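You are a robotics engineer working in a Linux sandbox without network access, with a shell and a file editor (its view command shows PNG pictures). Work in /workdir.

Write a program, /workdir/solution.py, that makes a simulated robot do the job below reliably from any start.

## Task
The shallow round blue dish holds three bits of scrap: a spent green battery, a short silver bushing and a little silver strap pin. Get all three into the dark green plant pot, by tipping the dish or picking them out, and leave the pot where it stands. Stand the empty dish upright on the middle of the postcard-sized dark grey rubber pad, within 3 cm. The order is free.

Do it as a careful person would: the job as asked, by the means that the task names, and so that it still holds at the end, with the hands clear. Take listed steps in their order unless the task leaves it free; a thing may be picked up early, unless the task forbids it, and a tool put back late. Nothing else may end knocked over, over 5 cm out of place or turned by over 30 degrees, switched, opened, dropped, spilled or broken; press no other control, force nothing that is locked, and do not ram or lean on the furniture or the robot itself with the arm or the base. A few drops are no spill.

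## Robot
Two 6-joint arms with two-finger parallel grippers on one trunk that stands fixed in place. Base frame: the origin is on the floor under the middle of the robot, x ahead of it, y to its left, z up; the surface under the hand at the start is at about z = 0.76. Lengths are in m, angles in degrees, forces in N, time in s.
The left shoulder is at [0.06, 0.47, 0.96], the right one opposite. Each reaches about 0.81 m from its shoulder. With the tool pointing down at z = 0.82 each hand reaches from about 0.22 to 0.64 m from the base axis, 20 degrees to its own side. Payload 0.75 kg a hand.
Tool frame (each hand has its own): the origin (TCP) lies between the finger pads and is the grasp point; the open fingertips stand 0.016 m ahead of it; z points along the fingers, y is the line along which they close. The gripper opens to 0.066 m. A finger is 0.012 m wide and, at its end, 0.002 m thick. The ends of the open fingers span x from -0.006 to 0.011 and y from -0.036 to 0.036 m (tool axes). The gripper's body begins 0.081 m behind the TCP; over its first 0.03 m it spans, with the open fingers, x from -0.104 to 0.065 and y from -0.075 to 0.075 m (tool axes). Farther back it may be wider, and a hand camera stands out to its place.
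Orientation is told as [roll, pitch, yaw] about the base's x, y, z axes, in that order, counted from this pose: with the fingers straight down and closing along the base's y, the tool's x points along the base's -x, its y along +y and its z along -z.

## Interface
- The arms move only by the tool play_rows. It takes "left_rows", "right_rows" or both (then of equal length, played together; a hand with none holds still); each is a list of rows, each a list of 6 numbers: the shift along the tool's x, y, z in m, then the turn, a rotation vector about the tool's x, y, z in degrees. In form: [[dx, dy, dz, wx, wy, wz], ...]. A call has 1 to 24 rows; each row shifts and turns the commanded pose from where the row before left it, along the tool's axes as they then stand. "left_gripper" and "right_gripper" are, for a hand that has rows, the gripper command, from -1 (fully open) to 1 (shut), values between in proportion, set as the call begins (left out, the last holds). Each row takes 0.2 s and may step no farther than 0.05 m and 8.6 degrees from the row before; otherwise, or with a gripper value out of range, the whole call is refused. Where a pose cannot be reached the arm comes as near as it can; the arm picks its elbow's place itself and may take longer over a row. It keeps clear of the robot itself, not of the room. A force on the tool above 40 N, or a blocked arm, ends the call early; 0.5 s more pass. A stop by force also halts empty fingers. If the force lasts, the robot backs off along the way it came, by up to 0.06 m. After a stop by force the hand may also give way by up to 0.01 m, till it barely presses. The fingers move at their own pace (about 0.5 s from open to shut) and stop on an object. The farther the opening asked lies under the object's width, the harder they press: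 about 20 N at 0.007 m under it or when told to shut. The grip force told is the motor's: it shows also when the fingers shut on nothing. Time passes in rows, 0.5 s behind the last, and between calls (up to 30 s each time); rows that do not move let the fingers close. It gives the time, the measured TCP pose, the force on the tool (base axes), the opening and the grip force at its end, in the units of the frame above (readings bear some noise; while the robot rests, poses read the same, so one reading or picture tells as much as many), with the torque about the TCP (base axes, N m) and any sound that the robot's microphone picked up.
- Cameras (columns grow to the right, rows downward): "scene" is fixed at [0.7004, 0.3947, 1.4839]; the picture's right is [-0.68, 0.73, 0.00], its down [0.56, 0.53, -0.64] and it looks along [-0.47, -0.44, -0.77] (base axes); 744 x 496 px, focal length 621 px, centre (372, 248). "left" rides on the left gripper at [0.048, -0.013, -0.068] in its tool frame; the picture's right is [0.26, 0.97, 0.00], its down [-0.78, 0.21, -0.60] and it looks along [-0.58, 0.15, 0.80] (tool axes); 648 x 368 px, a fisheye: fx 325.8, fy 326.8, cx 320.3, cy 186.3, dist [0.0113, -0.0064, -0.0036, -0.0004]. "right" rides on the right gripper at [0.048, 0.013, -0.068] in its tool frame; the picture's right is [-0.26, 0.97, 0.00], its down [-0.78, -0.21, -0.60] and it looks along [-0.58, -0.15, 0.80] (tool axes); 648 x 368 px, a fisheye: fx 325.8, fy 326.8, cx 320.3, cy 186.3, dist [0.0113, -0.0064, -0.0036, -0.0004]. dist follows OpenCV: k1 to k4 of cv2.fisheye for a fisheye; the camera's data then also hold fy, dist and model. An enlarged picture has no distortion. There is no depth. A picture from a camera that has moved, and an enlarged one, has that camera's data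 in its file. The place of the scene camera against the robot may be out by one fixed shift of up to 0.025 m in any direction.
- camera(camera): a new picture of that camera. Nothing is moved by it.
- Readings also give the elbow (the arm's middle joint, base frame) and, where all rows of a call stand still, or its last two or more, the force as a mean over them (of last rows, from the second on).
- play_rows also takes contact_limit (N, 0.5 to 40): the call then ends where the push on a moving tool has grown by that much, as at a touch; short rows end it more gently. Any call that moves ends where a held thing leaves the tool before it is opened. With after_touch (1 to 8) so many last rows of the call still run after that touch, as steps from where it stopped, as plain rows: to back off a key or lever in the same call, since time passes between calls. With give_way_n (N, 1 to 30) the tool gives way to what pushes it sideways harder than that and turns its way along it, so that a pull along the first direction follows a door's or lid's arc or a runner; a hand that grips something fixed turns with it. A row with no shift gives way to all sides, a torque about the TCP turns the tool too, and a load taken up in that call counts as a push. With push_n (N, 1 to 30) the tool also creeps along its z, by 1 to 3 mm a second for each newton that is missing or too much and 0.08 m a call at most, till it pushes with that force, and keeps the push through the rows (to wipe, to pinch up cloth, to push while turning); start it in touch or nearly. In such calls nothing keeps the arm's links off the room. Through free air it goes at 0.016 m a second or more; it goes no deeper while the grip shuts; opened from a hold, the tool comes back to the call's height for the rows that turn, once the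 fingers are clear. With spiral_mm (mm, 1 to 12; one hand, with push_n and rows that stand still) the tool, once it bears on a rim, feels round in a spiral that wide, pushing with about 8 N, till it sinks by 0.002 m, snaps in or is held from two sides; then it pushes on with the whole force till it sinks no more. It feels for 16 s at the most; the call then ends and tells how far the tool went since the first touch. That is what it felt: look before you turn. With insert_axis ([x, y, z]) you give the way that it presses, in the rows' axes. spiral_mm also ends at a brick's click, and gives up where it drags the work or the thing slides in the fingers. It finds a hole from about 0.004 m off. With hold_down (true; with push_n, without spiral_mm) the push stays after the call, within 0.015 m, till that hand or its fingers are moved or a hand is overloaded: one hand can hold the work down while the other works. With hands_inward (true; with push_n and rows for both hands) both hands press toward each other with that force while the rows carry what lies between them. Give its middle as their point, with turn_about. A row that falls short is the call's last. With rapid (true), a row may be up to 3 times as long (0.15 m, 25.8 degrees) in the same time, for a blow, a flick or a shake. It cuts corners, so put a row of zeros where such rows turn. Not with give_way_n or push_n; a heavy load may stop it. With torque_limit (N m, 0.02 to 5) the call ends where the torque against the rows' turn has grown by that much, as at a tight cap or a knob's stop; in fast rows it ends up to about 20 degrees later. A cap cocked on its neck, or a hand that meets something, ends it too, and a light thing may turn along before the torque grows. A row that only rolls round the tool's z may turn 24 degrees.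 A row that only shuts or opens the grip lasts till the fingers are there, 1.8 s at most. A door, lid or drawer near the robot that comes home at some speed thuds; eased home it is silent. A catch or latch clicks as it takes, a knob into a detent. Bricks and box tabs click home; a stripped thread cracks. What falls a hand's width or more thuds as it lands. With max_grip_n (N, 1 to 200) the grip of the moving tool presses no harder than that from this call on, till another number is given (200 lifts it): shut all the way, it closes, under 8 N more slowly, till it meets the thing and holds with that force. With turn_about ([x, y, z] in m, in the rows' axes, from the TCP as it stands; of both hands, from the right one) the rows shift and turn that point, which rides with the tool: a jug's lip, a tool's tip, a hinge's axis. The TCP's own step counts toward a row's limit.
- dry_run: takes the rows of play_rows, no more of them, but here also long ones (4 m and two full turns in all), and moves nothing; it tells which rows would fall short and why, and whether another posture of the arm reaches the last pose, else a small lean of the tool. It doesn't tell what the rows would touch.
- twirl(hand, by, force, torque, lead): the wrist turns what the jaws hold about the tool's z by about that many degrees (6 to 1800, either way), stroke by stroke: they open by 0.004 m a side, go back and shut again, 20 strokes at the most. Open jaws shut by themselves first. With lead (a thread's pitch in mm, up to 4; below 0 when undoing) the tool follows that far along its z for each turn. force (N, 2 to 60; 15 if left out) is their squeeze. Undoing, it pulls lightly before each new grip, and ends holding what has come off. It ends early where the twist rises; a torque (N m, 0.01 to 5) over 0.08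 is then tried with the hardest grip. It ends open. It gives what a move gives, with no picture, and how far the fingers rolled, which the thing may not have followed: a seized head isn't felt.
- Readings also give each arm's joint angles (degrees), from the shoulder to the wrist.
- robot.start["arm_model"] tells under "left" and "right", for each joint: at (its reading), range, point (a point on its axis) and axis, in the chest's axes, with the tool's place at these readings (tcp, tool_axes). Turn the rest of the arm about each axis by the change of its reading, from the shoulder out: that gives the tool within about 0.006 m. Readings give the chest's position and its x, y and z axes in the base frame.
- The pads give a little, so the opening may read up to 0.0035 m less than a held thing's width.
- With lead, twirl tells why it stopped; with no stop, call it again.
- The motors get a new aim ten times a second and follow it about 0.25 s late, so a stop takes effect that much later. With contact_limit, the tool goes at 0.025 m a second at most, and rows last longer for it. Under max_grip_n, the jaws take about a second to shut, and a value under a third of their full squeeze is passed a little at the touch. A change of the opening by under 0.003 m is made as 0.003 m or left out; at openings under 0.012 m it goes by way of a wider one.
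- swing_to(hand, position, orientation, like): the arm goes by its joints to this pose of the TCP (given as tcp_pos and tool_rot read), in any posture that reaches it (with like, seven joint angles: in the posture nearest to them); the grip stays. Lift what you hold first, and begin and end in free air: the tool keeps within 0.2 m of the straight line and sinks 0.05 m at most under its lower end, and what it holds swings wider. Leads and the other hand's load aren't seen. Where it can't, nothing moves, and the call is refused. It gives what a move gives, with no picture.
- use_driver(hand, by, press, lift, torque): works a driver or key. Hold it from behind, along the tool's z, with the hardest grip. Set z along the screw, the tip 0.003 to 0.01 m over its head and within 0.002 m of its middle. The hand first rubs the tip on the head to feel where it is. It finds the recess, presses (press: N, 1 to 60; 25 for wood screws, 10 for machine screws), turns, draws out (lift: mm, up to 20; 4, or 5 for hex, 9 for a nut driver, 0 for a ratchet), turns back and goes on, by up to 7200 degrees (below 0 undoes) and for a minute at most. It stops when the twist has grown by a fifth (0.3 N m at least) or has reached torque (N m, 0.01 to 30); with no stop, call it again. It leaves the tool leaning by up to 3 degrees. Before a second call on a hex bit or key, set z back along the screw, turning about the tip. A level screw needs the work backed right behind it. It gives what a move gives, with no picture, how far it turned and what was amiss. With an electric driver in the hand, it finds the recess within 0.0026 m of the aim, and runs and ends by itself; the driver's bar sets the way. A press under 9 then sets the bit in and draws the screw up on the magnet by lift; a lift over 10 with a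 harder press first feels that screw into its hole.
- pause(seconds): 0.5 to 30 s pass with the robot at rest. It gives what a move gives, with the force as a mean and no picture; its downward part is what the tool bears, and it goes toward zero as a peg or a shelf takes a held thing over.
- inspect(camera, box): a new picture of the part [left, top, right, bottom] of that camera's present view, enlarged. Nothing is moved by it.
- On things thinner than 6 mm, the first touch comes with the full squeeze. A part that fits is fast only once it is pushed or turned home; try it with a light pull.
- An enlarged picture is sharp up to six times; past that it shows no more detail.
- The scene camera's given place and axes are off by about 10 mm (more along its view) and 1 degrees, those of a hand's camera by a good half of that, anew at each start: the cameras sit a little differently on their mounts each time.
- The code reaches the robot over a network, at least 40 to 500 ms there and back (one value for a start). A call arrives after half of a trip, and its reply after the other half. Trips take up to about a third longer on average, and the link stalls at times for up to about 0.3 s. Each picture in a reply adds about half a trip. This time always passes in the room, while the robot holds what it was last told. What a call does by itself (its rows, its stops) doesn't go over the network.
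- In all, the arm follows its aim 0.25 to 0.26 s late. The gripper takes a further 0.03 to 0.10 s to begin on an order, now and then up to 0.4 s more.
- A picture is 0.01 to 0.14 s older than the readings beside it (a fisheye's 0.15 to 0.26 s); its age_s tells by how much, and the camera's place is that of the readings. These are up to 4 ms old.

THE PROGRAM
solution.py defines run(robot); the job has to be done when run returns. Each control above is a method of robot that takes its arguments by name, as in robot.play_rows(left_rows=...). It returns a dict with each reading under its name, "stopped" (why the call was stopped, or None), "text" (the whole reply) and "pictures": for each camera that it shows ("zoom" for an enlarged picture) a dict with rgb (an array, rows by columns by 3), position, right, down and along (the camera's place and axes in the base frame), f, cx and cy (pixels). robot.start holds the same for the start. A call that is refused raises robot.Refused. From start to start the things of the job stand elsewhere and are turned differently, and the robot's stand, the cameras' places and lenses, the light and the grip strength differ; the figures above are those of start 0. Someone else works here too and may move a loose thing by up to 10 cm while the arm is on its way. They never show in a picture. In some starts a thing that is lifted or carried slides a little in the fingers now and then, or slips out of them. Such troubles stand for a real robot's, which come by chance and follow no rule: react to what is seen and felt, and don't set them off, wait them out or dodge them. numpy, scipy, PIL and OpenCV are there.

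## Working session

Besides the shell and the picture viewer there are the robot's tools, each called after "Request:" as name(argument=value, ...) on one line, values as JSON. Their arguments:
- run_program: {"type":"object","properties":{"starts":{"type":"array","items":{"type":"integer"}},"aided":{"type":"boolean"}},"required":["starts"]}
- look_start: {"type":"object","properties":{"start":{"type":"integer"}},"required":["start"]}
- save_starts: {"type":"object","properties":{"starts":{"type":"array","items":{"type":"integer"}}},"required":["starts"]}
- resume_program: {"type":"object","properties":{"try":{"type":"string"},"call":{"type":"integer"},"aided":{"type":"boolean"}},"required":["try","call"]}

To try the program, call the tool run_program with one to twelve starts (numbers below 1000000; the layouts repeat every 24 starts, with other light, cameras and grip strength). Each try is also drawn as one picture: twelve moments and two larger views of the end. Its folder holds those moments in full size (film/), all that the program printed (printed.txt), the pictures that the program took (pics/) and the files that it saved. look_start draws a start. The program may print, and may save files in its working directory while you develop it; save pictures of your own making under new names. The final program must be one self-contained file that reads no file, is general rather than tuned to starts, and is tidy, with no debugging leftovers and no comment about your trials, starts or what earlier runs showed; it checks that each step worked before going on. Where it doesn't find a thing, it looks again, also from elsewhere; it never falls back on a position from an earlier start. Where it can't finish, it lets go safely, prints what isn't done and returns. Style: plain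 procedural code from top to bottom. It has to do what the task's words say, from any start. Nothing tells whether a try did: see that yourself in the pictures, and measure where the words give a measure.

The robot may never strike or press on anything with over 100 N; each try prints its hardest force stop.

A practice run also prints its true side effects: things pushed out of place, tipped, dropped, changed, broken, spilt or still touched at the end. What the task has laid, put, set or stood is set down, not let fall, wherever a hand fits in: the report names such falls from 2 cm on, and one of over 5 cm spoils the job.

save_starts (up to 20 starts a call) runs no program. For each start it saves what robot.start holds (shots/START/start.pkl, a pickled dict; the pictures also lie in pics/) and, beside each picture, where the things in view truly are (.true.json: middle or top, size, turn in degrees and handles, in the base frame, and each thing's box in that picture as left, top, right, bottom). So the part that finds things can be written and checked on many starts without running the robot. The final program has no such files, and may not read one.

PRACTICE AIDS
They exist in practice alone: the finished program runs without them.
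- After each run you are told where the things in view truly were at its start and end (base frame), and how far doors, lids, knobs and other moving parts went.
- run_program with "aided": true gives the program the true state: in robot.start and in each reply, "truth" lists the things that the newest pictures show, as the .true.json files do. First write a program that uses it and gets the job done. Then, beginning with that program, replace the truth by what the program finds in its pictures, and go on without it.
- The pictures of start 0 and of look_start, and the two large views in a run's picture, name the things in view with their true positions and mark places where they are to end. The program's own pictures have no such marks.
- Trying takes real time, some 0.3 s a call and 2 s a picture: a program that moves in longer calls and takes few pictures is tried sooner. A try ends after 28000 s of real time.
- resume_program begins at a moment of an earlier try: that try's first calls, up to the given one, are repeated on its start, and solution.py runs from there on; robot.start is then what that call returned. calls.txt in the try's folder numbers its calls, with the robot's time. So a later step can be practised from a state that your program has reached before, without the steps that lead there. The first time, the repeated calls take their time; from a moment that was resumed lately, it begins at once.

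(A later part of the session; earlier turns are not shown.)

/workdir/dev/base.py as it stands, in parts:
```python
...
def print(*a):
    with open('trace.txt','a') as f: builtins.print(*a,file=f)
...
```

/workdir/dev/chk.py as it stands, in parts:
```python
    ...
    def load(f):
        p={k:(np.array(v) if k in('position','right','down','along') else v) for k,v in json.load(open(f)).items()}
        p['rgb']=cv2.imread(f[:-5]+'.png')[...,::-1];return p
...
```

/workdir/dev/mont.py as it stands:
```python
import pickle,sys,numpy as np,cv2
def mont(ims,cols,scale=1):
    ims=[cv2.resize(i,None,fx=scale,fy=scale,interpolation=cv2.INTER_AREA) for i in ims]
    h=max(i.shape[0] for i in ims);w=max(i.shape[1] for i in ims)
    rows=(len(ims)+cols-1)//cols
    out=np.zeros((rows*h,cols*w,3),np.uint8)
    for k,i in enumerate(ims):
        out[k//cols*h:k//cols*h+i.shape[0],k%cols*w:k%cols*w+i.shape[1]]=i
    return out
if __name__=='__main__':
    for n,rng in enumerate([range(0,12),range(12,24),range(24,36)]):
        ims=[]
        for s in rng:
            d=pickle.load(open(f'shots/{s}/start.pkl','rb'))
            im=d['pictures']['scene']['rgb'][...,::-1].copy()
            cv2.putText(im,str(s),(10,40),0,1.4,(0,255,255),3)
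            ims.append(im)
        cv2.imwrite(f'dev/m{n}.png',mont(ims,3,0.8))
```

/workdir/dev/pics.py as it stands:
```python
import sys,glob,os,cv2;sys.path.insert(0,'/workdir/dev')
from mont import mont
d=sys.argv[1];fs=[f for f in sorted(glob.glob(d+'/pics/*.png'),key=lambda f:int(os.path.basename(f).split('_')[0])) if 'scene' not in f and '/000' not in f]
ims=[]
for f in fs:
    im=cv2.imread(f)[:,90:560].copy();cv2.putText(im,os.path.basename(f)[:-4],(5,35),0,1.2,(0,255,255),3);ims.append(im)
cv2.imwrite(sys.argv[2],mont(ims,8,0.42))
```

View /workdir/runs/034_start163/film.png

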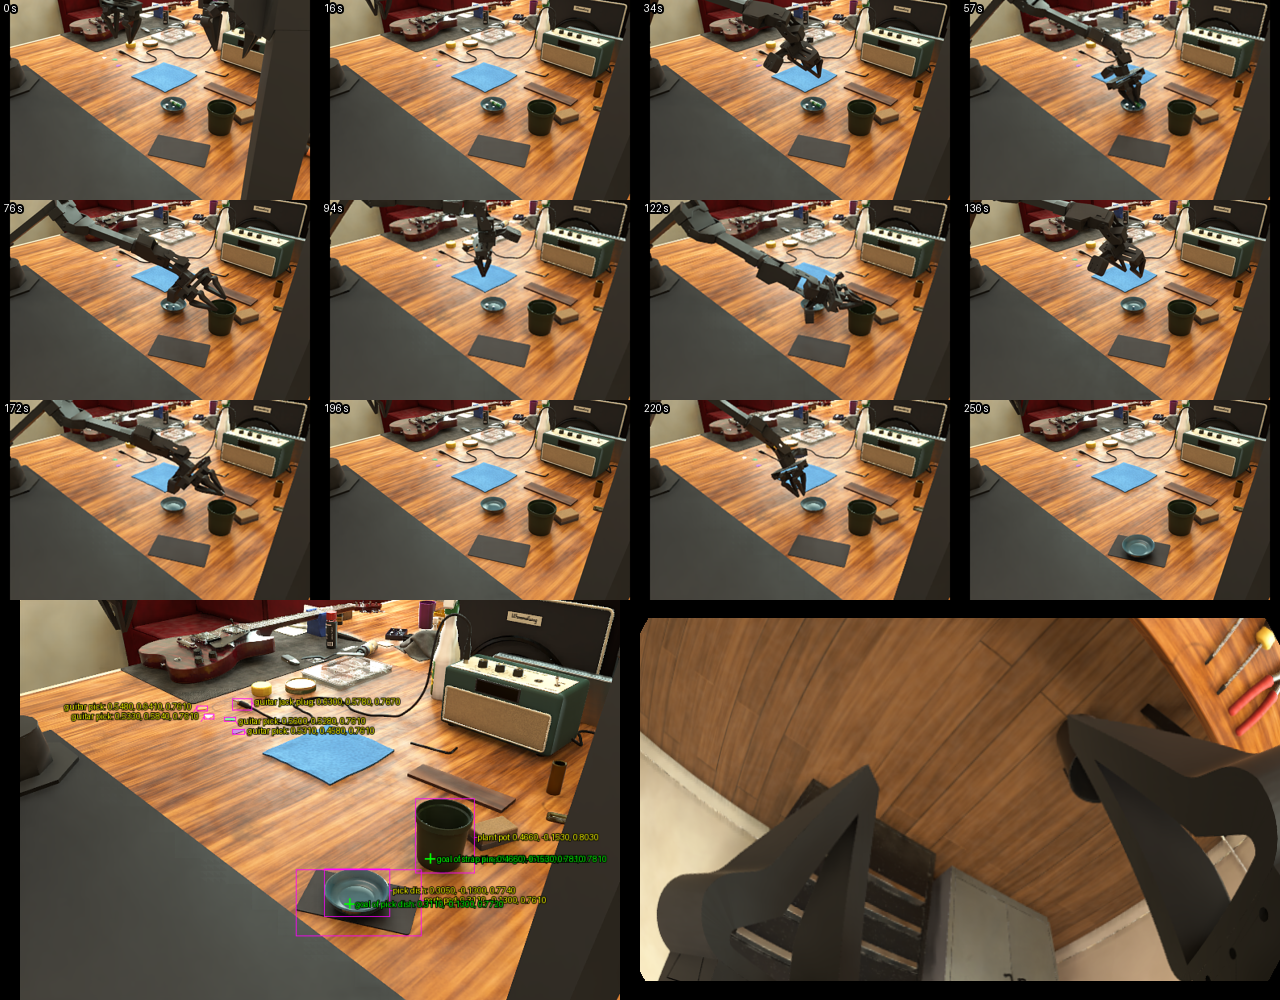

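View /workdir/runs/034_start63/film.png

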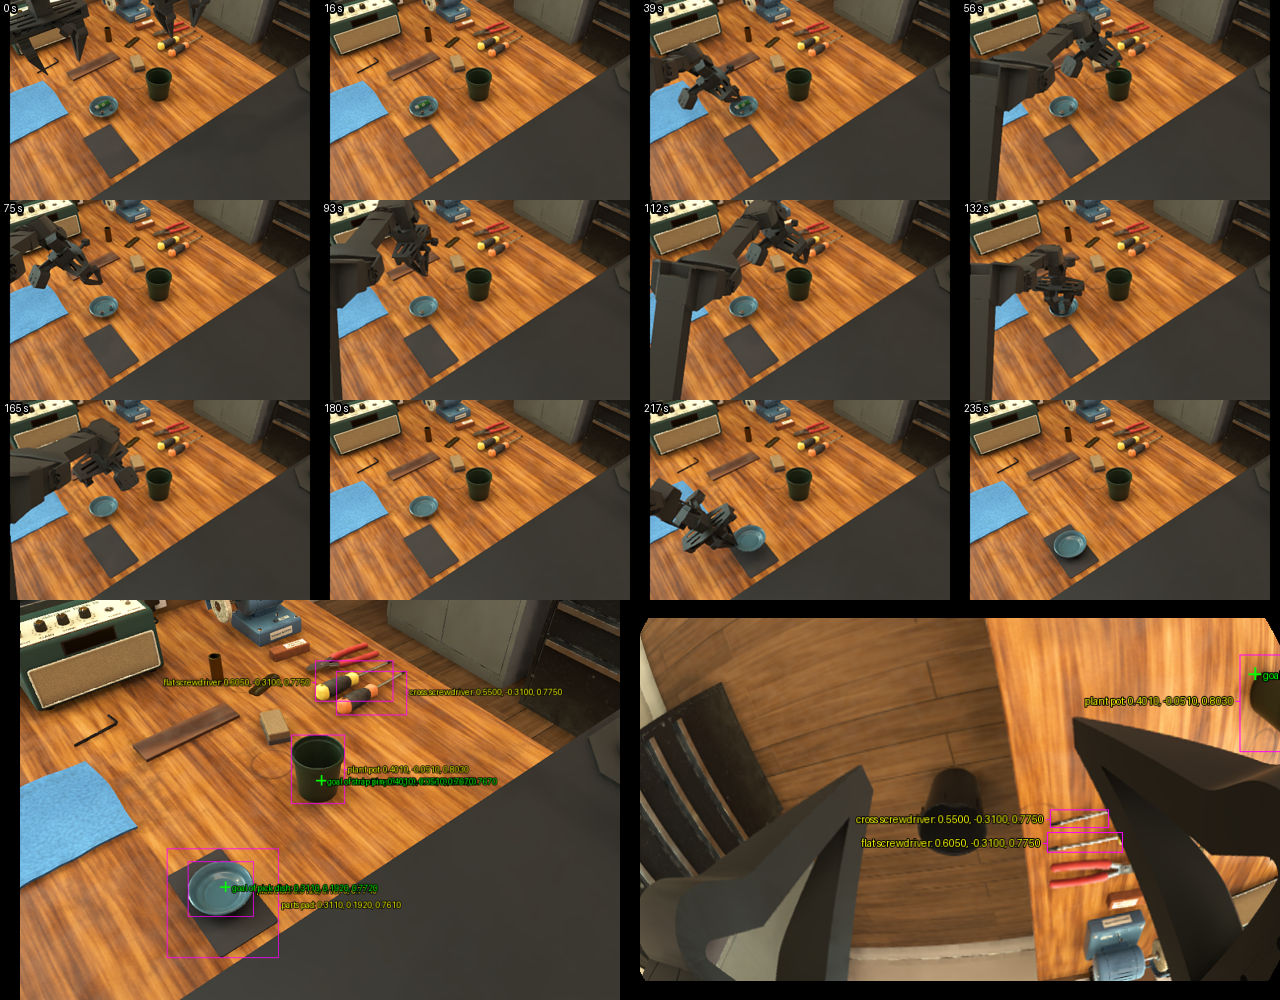

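```bash
cd /workdir && cat runs/034*/printed.txt; wc -l runs/033_start163/calls.txt runs/034_start163/calls.txt
```

```text
 172 runs/033_start163/calls.txt
 124 runs/034_start163/calls.txt
 296 total
```

```bash
cd /workdir && grep -n "^def " src/2_vision.py | head -20; python - <<'E'
import glob,json,os,cv2
import numpy as np
f=sorted(glob.glob('runs/034_start63/pics/*scene.png'))[-1]
im=cv2.imread(f);im=(255*(im/255.)**0.6).astype(np.uint8)
g=sorted(glob.glob('runs/034_start163/pics/*.png'))
print(f,json.load(open(f[:-4]+'.json')))
cv2.imwrite('dev/c.png',im)
E
```

```text
3:def axes_of(pic):
7:def project(pic, points):
20:def moved_camera(pic, rotation, shift):
26:def prepared(pic):
35:def masked(pic, bodies, margin):
45:def sample(field, pixels):
49:def top_view(pic, zone, z, cell):
58:def likeness(rgb, name):
72:def edges_along(pic, pixels, normals, reach):
91:def fit_outline(pic, outline, guess, spread, reach):
116:def convex_outline(pic, placed):
137:def best_places(pic, name, zone, z, shapes):
159:def shape_cells():
164:def on_level(pic, place, z):
169:def round_body(place, name, margin=0.0):
176:def find_round(pic, name, near=None):
210:def find_pad(whole, things):
236:def finger_points(points, opening, side):
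240:def fit_mount(pic, opening):
runs/034_start63/pics/144_scene.png {'position': [-0.1252, 0.3582, 1.4448], 'right': [-0.6134, -0.7898, 0.0], 'down': [-0.5784, 0.4493, -0.6809], 'along': [0.5377, -0.4176, -0.7324], 'f': 681.4, 'cx': 372.0, 'cy': 248.0, 'age_s': 0.106}
```

View /workdir/dev/c.png

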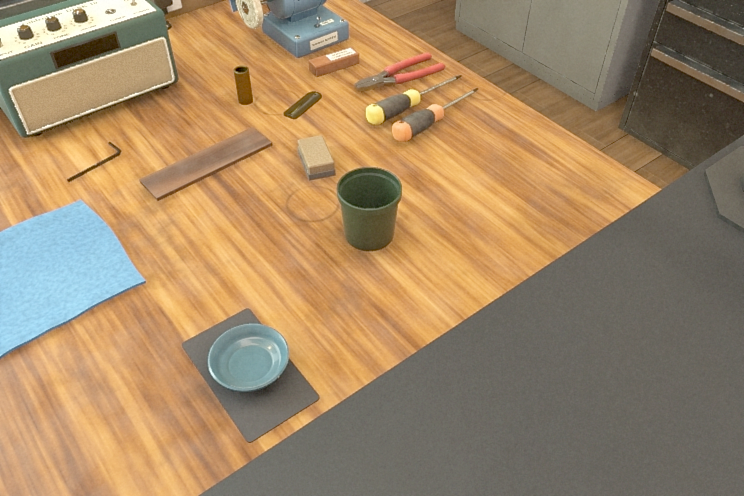

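```bash
cd /workdir && python - <<'E'
import numpy as np,json
p=json.load(open('runs/034_start63/pics/144_scene.json'))
P=np.array(p['position'])
for u,v in((597,110),(457,32),(622,128),(690,170)):
    d=np.array(p['along'])+np.array(p['right'])*(u-372)/p['f']+np.array(p['down'])*(v-248)/p['f']
    print((P-d*P[2]/d[2]).round(2))
E
```

```text
[ 0.97 -1.51  0.  ]
[ 1.68 -1.48  0.  ]
[ 0.85 -1.5   0.  ]
[ 0.58 -1.49  0.  ]
```

Request:
run_program(starts=[169,170,171,172,173,174,175,176,177,178,179,180])

```text
start 169: the program ran to its end; ended at 275 s after 120 calls; force stops 0; side effects: none; picture: runs/035_start169/film.png
truly, at the start (base frame, m): aa battery middle [0.512, 0.18, 0.774], turned -90.0 degrees; plant pot middle [0.498, -0.026, 0.803], turned -157.0 degrees; tuner bushing middle [0.484, 0.164, 0.775], turned -90.0 degrees; strap pin middle [0.484, 0.196, 0.772], turned -90.0 degrees; pick dish middle [0.5, 0.18, 0.772], turned -90.0 degrees; parts pad middle [0.299, 0.034, 0.761], turned 120.0 degrees; buffing cloth middle [0.653, 0.378, 0.763], its own corners [[0.546, 0.475, 0.763], [0.554, 0.278, 0.763], [0.753, 0.285, 0.763], [0.745, 0.482, 0.763]], 100% lying open; sanding block middle [0.62, -0.03, 0.773], turned -20.0 degrees
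truly, at the end (base frame, m): aa battery middle [0.493, -0.03, 0.771], turned -75.0 degrees; plant pot middle [0.499, -0.029, 0.803], turned -156.0 degrees; pick dish middle [0.299, 0.031, 0.774], turned -150.0 degrees; parts pad middle [0.299, 0.034, 0.761], turned 120.0 degrees

start 170: the program ran to its end; ended at 218 s after 118 calls; force stops 0; side effects: none; picture: runs/035_start170/film.png
truly, at the start (base frame, m): aa battery middle [0.462, 0.08, 0.774], turned -90.0 degrees; plant pot middle [0.446, -0.064, 0.803], turned -106.0 degrees; tuner bushing middle [0.434, 0.064, 0.775], turned -90.0 degrees; strap pin middle [0.434, 0.096, 0.772], turned -90.0 degrees; pick dish middle [0.45, 0.08, 0.772], turned -90.0 degrees; parts pad middle [0.29, 0.067, 0.761], turned -139.0 degrees; buffing cloth middle [0.603, 0.278, 0.763], its own corners [[0.496, 0.374, 0.763], [0.504, 0.178, 0.763], [0.703, 0.185, 0.763], [0.695, 0.382, 0.763]], 100% lying open; sanding block middle [0.57, -0.13, 0.773], turned -20.0 degrees; guitar pick middle [0.531, 0.508, 0.761], turned 60.0 degrees
truly, at the end (base frame, m): aa battery middle [0.436, -0.067, 0.771], turned -73.0 degrees; plant pot middle [0.446, -0.063, 0.803], turned -106.0 degrees; tuner bushing middle [0.447, -0.044, 0.769], turned 126.0 degrees; strap pin middle [0.454, -0.056, 0.77], turned 11.0 degrees; pick dish middle [0.293, 0.067, 0.774], turned -134.0 degrees; parts pad middle [0.29, 0.067, 0.761], turned -139.0 degrees; cross screwdriver middle [0.55, -0.36, 0.775], turned -82.0 degrees; flat screwdriver middle [0.605, -0.36, 0.775], turned -86.0 degrees; buffing cloth middle [0.603, 0.278, 0.763], its own corners [[0.496, 0.374, 0.763], [0.504, 0.178, 0.763],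 [0.703, 0.185, 0.763], [0.695, 0.382, 0.763]], 100% lying open

start 171: the program ran to its end; ended at 221 s after 115 calls; force stops 0; side effects: none; picture: runs/035_start171/film.png
truly, at the start (base frame, m): aa battery middle [0.512, 0.18, 0.774], turned -90.0 degrees; plant pot middle [0.405, -0.093, 0.803], turned 51.0 degrees; tuner bushing middle [0.484, 0.164, 0.775], turned -90.0 degrees; strap pin middle [0.484, 0.196, 0.772], turned -90.0 degrees; pick dish middle [0.5, 0.18, 0.772], turned -90.0 degrees; parts pad middle [0.316, 0.192, 0.761], turned 178.0 degrees; sanding block middle [0.62, -0.03, 0.773], turned -20.0 degrees
truly, at the end (base frame, m): aa battery middle [0.413, -0.092, 0.771], turned -74.0 degrees; plant pot middle [0.405, -0.096, 0.803], turned 51.0 degrees; tuner bushing middle [0.387, -0.108, 0.769], turned -128.0 degrees; strap pin middle [0.392, -0.096, 0.769], turned 115.0 degrees; pick dish middle [0.317, 0.194, 0.774], turned -129.0 degrees; parts pad middle [0.316, 0.192, 0.761], turned 178.0 degrees; buffing cloth middle [0.653, 0.378, 0.763], its own corners [[0.546, 0.475, 0.763], [0.554, 0.278, 0.763], [0.753, 0.285, 0.763], [0.745, 0.482, 0.763]], 100% lying open

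start 172: the program ran to its end; ended at 274 s after 118 calls; force stops 0; side effects: none; picture: runs/035_start172/film.png
truly, at the start (base frame, m): aa battery middle [0.462, 0.03, 0.774], turned -90.0 degrees; plant pot middle [0.365, -0.119, 0.803], turned -134.0 degrees; tuner bushing middle [0.434, 0.014, 0.775], turned -90.0 degrees; strap pin middle [0.434, 0.046, 0.772], turned -90.0 degrees; pick dish middle [0.45, 0.03, 0.772], turned -90.0 degrees; parts pad middle [0.304, 0.033, 0.761], turned 176.0 degrees; sanding block middle [0.57, -0.18, 0.773], turned -20.0 degrees; buffing cloth middle [0.603, 0.228, 0.763], its own corners [[0.496, 0.325, 0.763], [0.504, 0.128, 0.763], [0.703, 0.135, 0.763], [0.695, 0.332, 0.763]], 100% lying open; rosewood blank middle [0.67, -0.05, 0.763], turned -87.0 degrees; cross screwdriver middle [0.55, -0.41, 0.775], turned -82.0 degrees
truly, at the end (base frame, m): aa battery middle [0.355, -0.121, 0.771], turned -87.0 degrees; plant pot middle [0.365, -0.121, 0.803], turned -134.0 degrees; pick dish middle [0.304, 0.037, 0.774], turned -135.0 degrees; parts pad middle [0.304, 0.033, 0.761], turned 176.0 degrees; cross screwdriver middle [0.55, -0.41, 0.775], turned -82.0 degrees; flat screwdriver middle [0.605, -0.41, 0.775], turned -86.0 degrees

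start 173: the program ran to its end; ended at 233 s after 120 calls; force stops 0; side effects: none; picture: runs/035_start173/film.png
truly, at the start (base frame, m): aa battery middle [0.462, 0.13, 0.774], turned -90.0 degrees; plant pot middle [0.42, -0.138, 0.803], turned 167.0 degrees; tuner bushing middle [0.434, 0.114, 0.775], turned -90.0 degrees; strap pin middle [0.434, 0.146, 0.772], turned -90.0 degrees; pick dish middle [0.45, 0.13, 0.772], turned -90.0 degrees; parts pad middle [0.281, 0.002, 0.761], turned 22.0 degrees; buffing cloth middle [0.603, 0.328, 0.763], its own corners [[0.496, 0.424, 0.763], [0.504, 0.228, 0.763], [0.703, 0.235, 0.763], [0.695, 0.432, 0.763]], 100% lying open; sanding block middle [0.57, -0.08, 0.773], turned -20.0 degrees; rosewood blank middle [0.67, 0.05, 0.763], turned -87.0 degrees; guitar pick middle [0.531, 0.558, 0.761], turned 60.0 degrees
truly, at the end (base frame, m): aa battery middle [0.413, -0.136, 0.771], turned -89.0 degrees; plant pot middle [0.421, -0.138, 0.803], turned 167.0 degrees; pick dish middle [0.28, 0.003, 0.774], turned -113.0 degrees; parts pad middle [0.281, 0.002, 0.761], turned 22.0 degrees; guitar pick middle [0.531, 0.558, 0.761], turned 60.0 degrees; guitar pick middle [0.56, 0.628, 0.761], turned 10.0 degrees; guitar pick middle [0.533, 0.684, 0.761], turned -40.0 degrees; buffing cloth middle [0.603, 0.328, 0.763], its own corners [[0.496, 0.424, 0.763], [0.504, 0.228, 0.763], [0.703, 0.235, 0.763], [0.695, 0.432, 0.763]], 100% lying open

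start 174: the program ran to its end; ended at 249 s after 124 calls; force stops 0; side effects: none; picture: runs/035_start174/film.png
truly, at the start (base frame, m): aa battery middle [0.512, 0.18, 0.774], turned -90.0 degrees; plant pot middle [0.446, -0.101, 0.803], turned 122.0 degrees; tuner bushing middle [0.484, 0.164, 0.775], turned -90.0 degrees; strap pin middle [0.484, 0.196, 0.772], turned -90.0 degrees; pick dish middle [0.5, 0.18, 0.772], turned -90.0 degrees; parts pad middle [0.323, 0.17, 0.761], turned 58.0 degrees; sanding block middle [0.62, -0.03, 0.773], turned -20.0 degrees; cross screwdriver middle [0.6, -0.26, 0.775], turned -82.0 degrees
truly, at the end (base frame, m): plant pot middle [0.447, -0.103, 0.803], turned 122.0 degrees; pick dish middle [0.324, 0.168, 0.774], turned -134.0 degrees; parts pad middle [0.323, 0.17, 0.761], turned 58.0 degrees

start 175: the program ran to its end; ended at 268 s after 123 calls; force stops 0; side effects: none; picture: runs/035_start175/film.png
truly, at the start (base frame, m): aa battery middle [0.512, 0.18, 0.774], turned -90.0 degrees; plant pot middle [0.491, 0.014, 0.803], turned 156.0 degrees; tuner bushing middle [0.484, 0.164, 0.775], turned -90.0 degrees; strap pin middle [0.484, 0.196, 0.772], turned -90.0 degrees; pick dish middle [0.5, 0.18, 0.772], turned -90.0 degrees; parts pad middle [0.369, -0.033, 0.761], turned -76.0 degrees; sanding block middle [0.62, -0.03, 0.773], turned -20.0 degrees
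truly, at the end (base frame, m): plant pot middle [0.491, 0.013, 0.803], turned 156.0 degrees; strap pin middle [0.473, 0.027, 0.769], turned 157.0 degrees; pick dish middle [0.366, -0.032, 0.774], turned -91.0 degrees; parts pad middle [0.369, -0.033, 0.761], turned -76.0 degrees

start 176: the program ran to its end; ended at 228 s after 119 calls; force stops 0; side effects: none; picture: runs/035_start176/film.png
truly, at the start (base frame, m): aa battery middle [0.462, 0.03, 0.774], turned -90.0 degrees; plant pot middle [0.44, -0.135, 0.803], turned -1.0 degrees; tuner bushing middle [0.434, 0.014, 0.775], turned -90.0 degrees; strap pin middle [0.434, 0.046, 0.772], turned -90.0 degrees; pick dish middle [0.45, 0.03, 0.772], turned -90.0 degrees; parts pad middle [0.305, -0.11, 0.761], turned 32.0 degrees; buffing cloth middle [0.603, 0.228, 0.763], its own corners [[0.496, 0.325, 0.763], [0.504, 0.128, 0.763], [0.703, 0.135, 0.763], [0.695, 0.332, 0.763]], 100% lying open
truly, at the end (base frame, m): aa battery middle [0.433, -0.136, 0.771], turned -85.0 degrees; plant pot middle [0.441, -0.135, 0.803], turned -1.0 degrees; pick dish middle [0.302, -0.102, 0.774], turned -111.0 degrees; parts pad middle [0.305, -0.11, 0.761], turned 32.0 degrees; cross screwdriver middle [0.55, -0.41, 0.775], turned -82.0 degrees; flat screwdriver middle [0.605, -0.41, 0.775], turned -86.0 degrees

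start 177: the program ran to its end; ended at 330 s after 155 calls; force stops 0; side effects: none; picture: runs/035_start177/film.png
truly, at the start (base frame, m): aa battery middle [0.462, 0.13, 0.774], turned -90.0 degrees; plant pot middle [0.463, -0.124, 0.803], turned -2.0 degrees; tuner bushing middle [0.434, 0.114, 0.775], turned -90.0 degrees; strap pin middle [0.434, 0.146, 0.772], turned -90.0 degrees; pick dish middle [0.45, 0.13, 0.772], turned -90.0 degrees; parts pad middle [0.301, 0.055, 0.761], turned 113.0 degrees; sanding block middle [0.57, -0.08, 0.773], turned -20.0 degrees; buffing cloth middle [0.603, 0.328, 0.763], its own corners [[0.496, 0.425, 0.763], [0.504, 0.228, 0.763], [0.703, 0.235, 0.763], [0.695, 0.432, 0.763]], 100% lying open
truly, at the end (base frame, m): plant pot middle [0.463, -0.124, 0.803], turned -2.0 degrees; pick dish middle [0.303, 0.057, 0.774], turned -131.0 degrees; parts pad middle [0.301, 0.055, 0.761], turned 113.0 degrees; cross screwdriver middle [0.55, -0.31, 0.775], turned -82.0 degrees; buffing cloth middle [0.603, 0.328, 0.763], its own corners [[0.496, 0.425, 0.763], [0.504, 0.228, 0.763], [0.703, 0.235, 0.763], [0.695, 0.432, 0.763]], 100% lying open; flat screwdriver middle [0.605, -0.31, 0.775], turned -86.0 degrees
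truly, parts that move: polisher switch turns from -24 (shut) to 24 (open) degrees: -24 at the start, -24 to -24 on the way, -24 at the end

start 178: the program ran to its end; ended at 209 s after 121 calls; force stops 0; side effects: none; picture: runs/035_start178/film.png
truly, at the start (base frame, m): aa battery middle [0.462, 0.03, 0.774], turned -90.0 degrees; plant pot middle [0.458, -0.089, 0.803], turned -116.0 degrees; tuner bushing middle [0.434, 0.014, 0.775], turned -90.0 degrees; strap pin middle [0.434, 0.046, 0.772], turned -90.0 degrees; pick dish middle [0.45, 0.03, 0.772], turned -90.0 degrees; parts pad middle [0.312, -0.17, 0.761], turned 103.0 degrees; sanding block middle [0.57, -0.18, 0.773], turned -20.0 degrees
truly, at the end (base frame, m): aa battery middle [0.452, -0.092, 0.771], turned -77.0 degrees; plant pot middle [0.458, -0.088, 0.803], turned -116.0 degrees; pick dish middle [0.304, -0.174, 0.774], turned -52.0 degrees; parts pad middle [0.312, -0.17, 0.761], turned 103.0 degrees; cross screwdriver middle [0.55, -0.41, 0.775], turned -82.0 degrees; flat screwdriver middle [0.605, -0.41, 0.775], turned -86.0 degrees

start 179: the program ran to its end; ended at 272 s after 119 calls; force stops 0; side effects: none; picture: runs/035_start179/film.png
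truly, at the start (base frame, m): aa battery middle [0.462, 0.08, 0.774], turned -90.0 degrees; plant pot middle [0.388, -0.112, 0.803], turned -155.0 degrees; tuner bushing middle [0.434, 0.064, 0.775], turned -90.0 degrees; strap pin middle [0.434, 0.096, 0.772], turned -90.0 degrees; pick dish middle [0.45, 0.08, 0.772], turned -90.0 degrees; parts pad middle [0.332, 0.104, 0.761], turned 83.0 degrees; sanding block middle [0.57, -0.13, 0.773], turned -20.0 degrees; buffing cloth middle [0.603, 0.278, 0.763], its own corners [[0.496, 0.374, 0.763], [0.504, 0.178, 0.763], [0.703, 0.185, 0.763], [0.695, 0.382, 0.763]], 100% lying open; cross screwdriver middle [0.55, -0.36, 0.775], turned -82.0 degrees; flat screwdriver middle [0.605, -0.36, 0.775], turned -86.0 degrees; rosewood blank middle [0.67, 0.0, 0.763], turned -87.0 degrees
truly, at the end (base frame, m): plant pot middle [0.388, -0.113, 0.803], turned -155.0 degrees; strap pin middle [0.379, -0.105, 0.77], turned -144.0 degrees; pick dish middle [0.33, 0.108, 0.774], turned -129.0 degrees; parts pad middle [0.332, 0.104, 0.761], turned 83.0 degrees; cross screwdriver middle [0.55, -0.36, 0.775], turned -82.0 degrees; flat screwdriver middle [0.605, -0.36, 0.775], turned -86.0 degrees

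start 180: the program ran to its end; ended at 260 s after 118 calls; force stops 0; side effects: none; picture: runs/035_start180/film.png
truly, at the start (base frame, m): aa battery middle [0.512, 0.18, 0.774], turned -90.0 degrees; plant pot middle [0.508, -0.071, 0.803], turned -127.0 degrees; tuner bushing middle [0.484, 0.164, 0.775], turned -90.0 degrees; strap pin middle [0.484, 0.196, 0.772], turned -90.0 degrees; pick dish middle [0.5, 0.18, 0.772], turned -90.0 degrees; parts pad middle [0.344, 0.201, 0.761], turned -64.0 degrees; buffing cloth middle [0.653, 0.378, 0.763], its own corners [[0.546, 0.474, 0.763], [0.554, 0.278, 0.763], [0.753, 0.285, 0.763], [0.745, 0.482, 0.763]], 100% lying open; sanding block middle [0.62, -0.03, 0.773], turned -20.0 degrees; rosewood blank middle [0.72, 0.1, 0.763], turned -87.0 degrees; guitar pick middle [0.581, 0.608, 0.761], turned 60.0 degrees
truly, at the end (base frame, m): aa battery middle [0.505, -0.072, 0.771], turned -83.0 degrees; plant pot middle [0.509, -0.072, 0.803], turned -127.0 degrees; tuner bushing middle [0.523, -0.065, 0.769], turned -38.0 degrees; pick dish middle [0.345, 0.211, 0.774], turned -129.0 degrees; parts pad middle [0.344, 0.201, 0.761], turned -64.0 degrees
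truly, parts that move: polisher switch turns from -24 (shut) to 24 (open) degrees: -24 at the start, -24 to -24 on the way, -24 at the end
```

```bash
cd /workdir && cat runs/035*/printed.txt; python dev/chk.py runs/035_start* runs/034_start* && python dev/pics.py runs/035_start177 dev/c.png; python dev/t_tilt.py runs/035_start* | tail -14
```

```text
tilt   7 035_start169  left pick  24 release  31 slide  2.9
tilt   7 035_start175  left pick  18 release  25 slide  0.6
tilt  11 035_start170  left pick  24 release  36 slide  0.6
tilt  11 035_start172  left pick  24 release  36 slide  2.5
tilt  12 035_start171  left pick  24 release  35 slide  3.5
tilt  12 035_start179  left pick  24 release  35 slide  1.1
tilt  16 035_start178  left pick  24 release  40 slide  0.8
tilt  22 035_start174  left pick  24 release  46 slide  1.8
tilt  26 035_start177  left pick  24 release  50 slide  0.6
tilt  27 035_start176  left pick  24 release  51 slide  1.3
tilt  27 035_start173  left pick  24 release  50 slide  0.7
tilt  27 035_start180  left pick  24 release  51 slide  1.2
```

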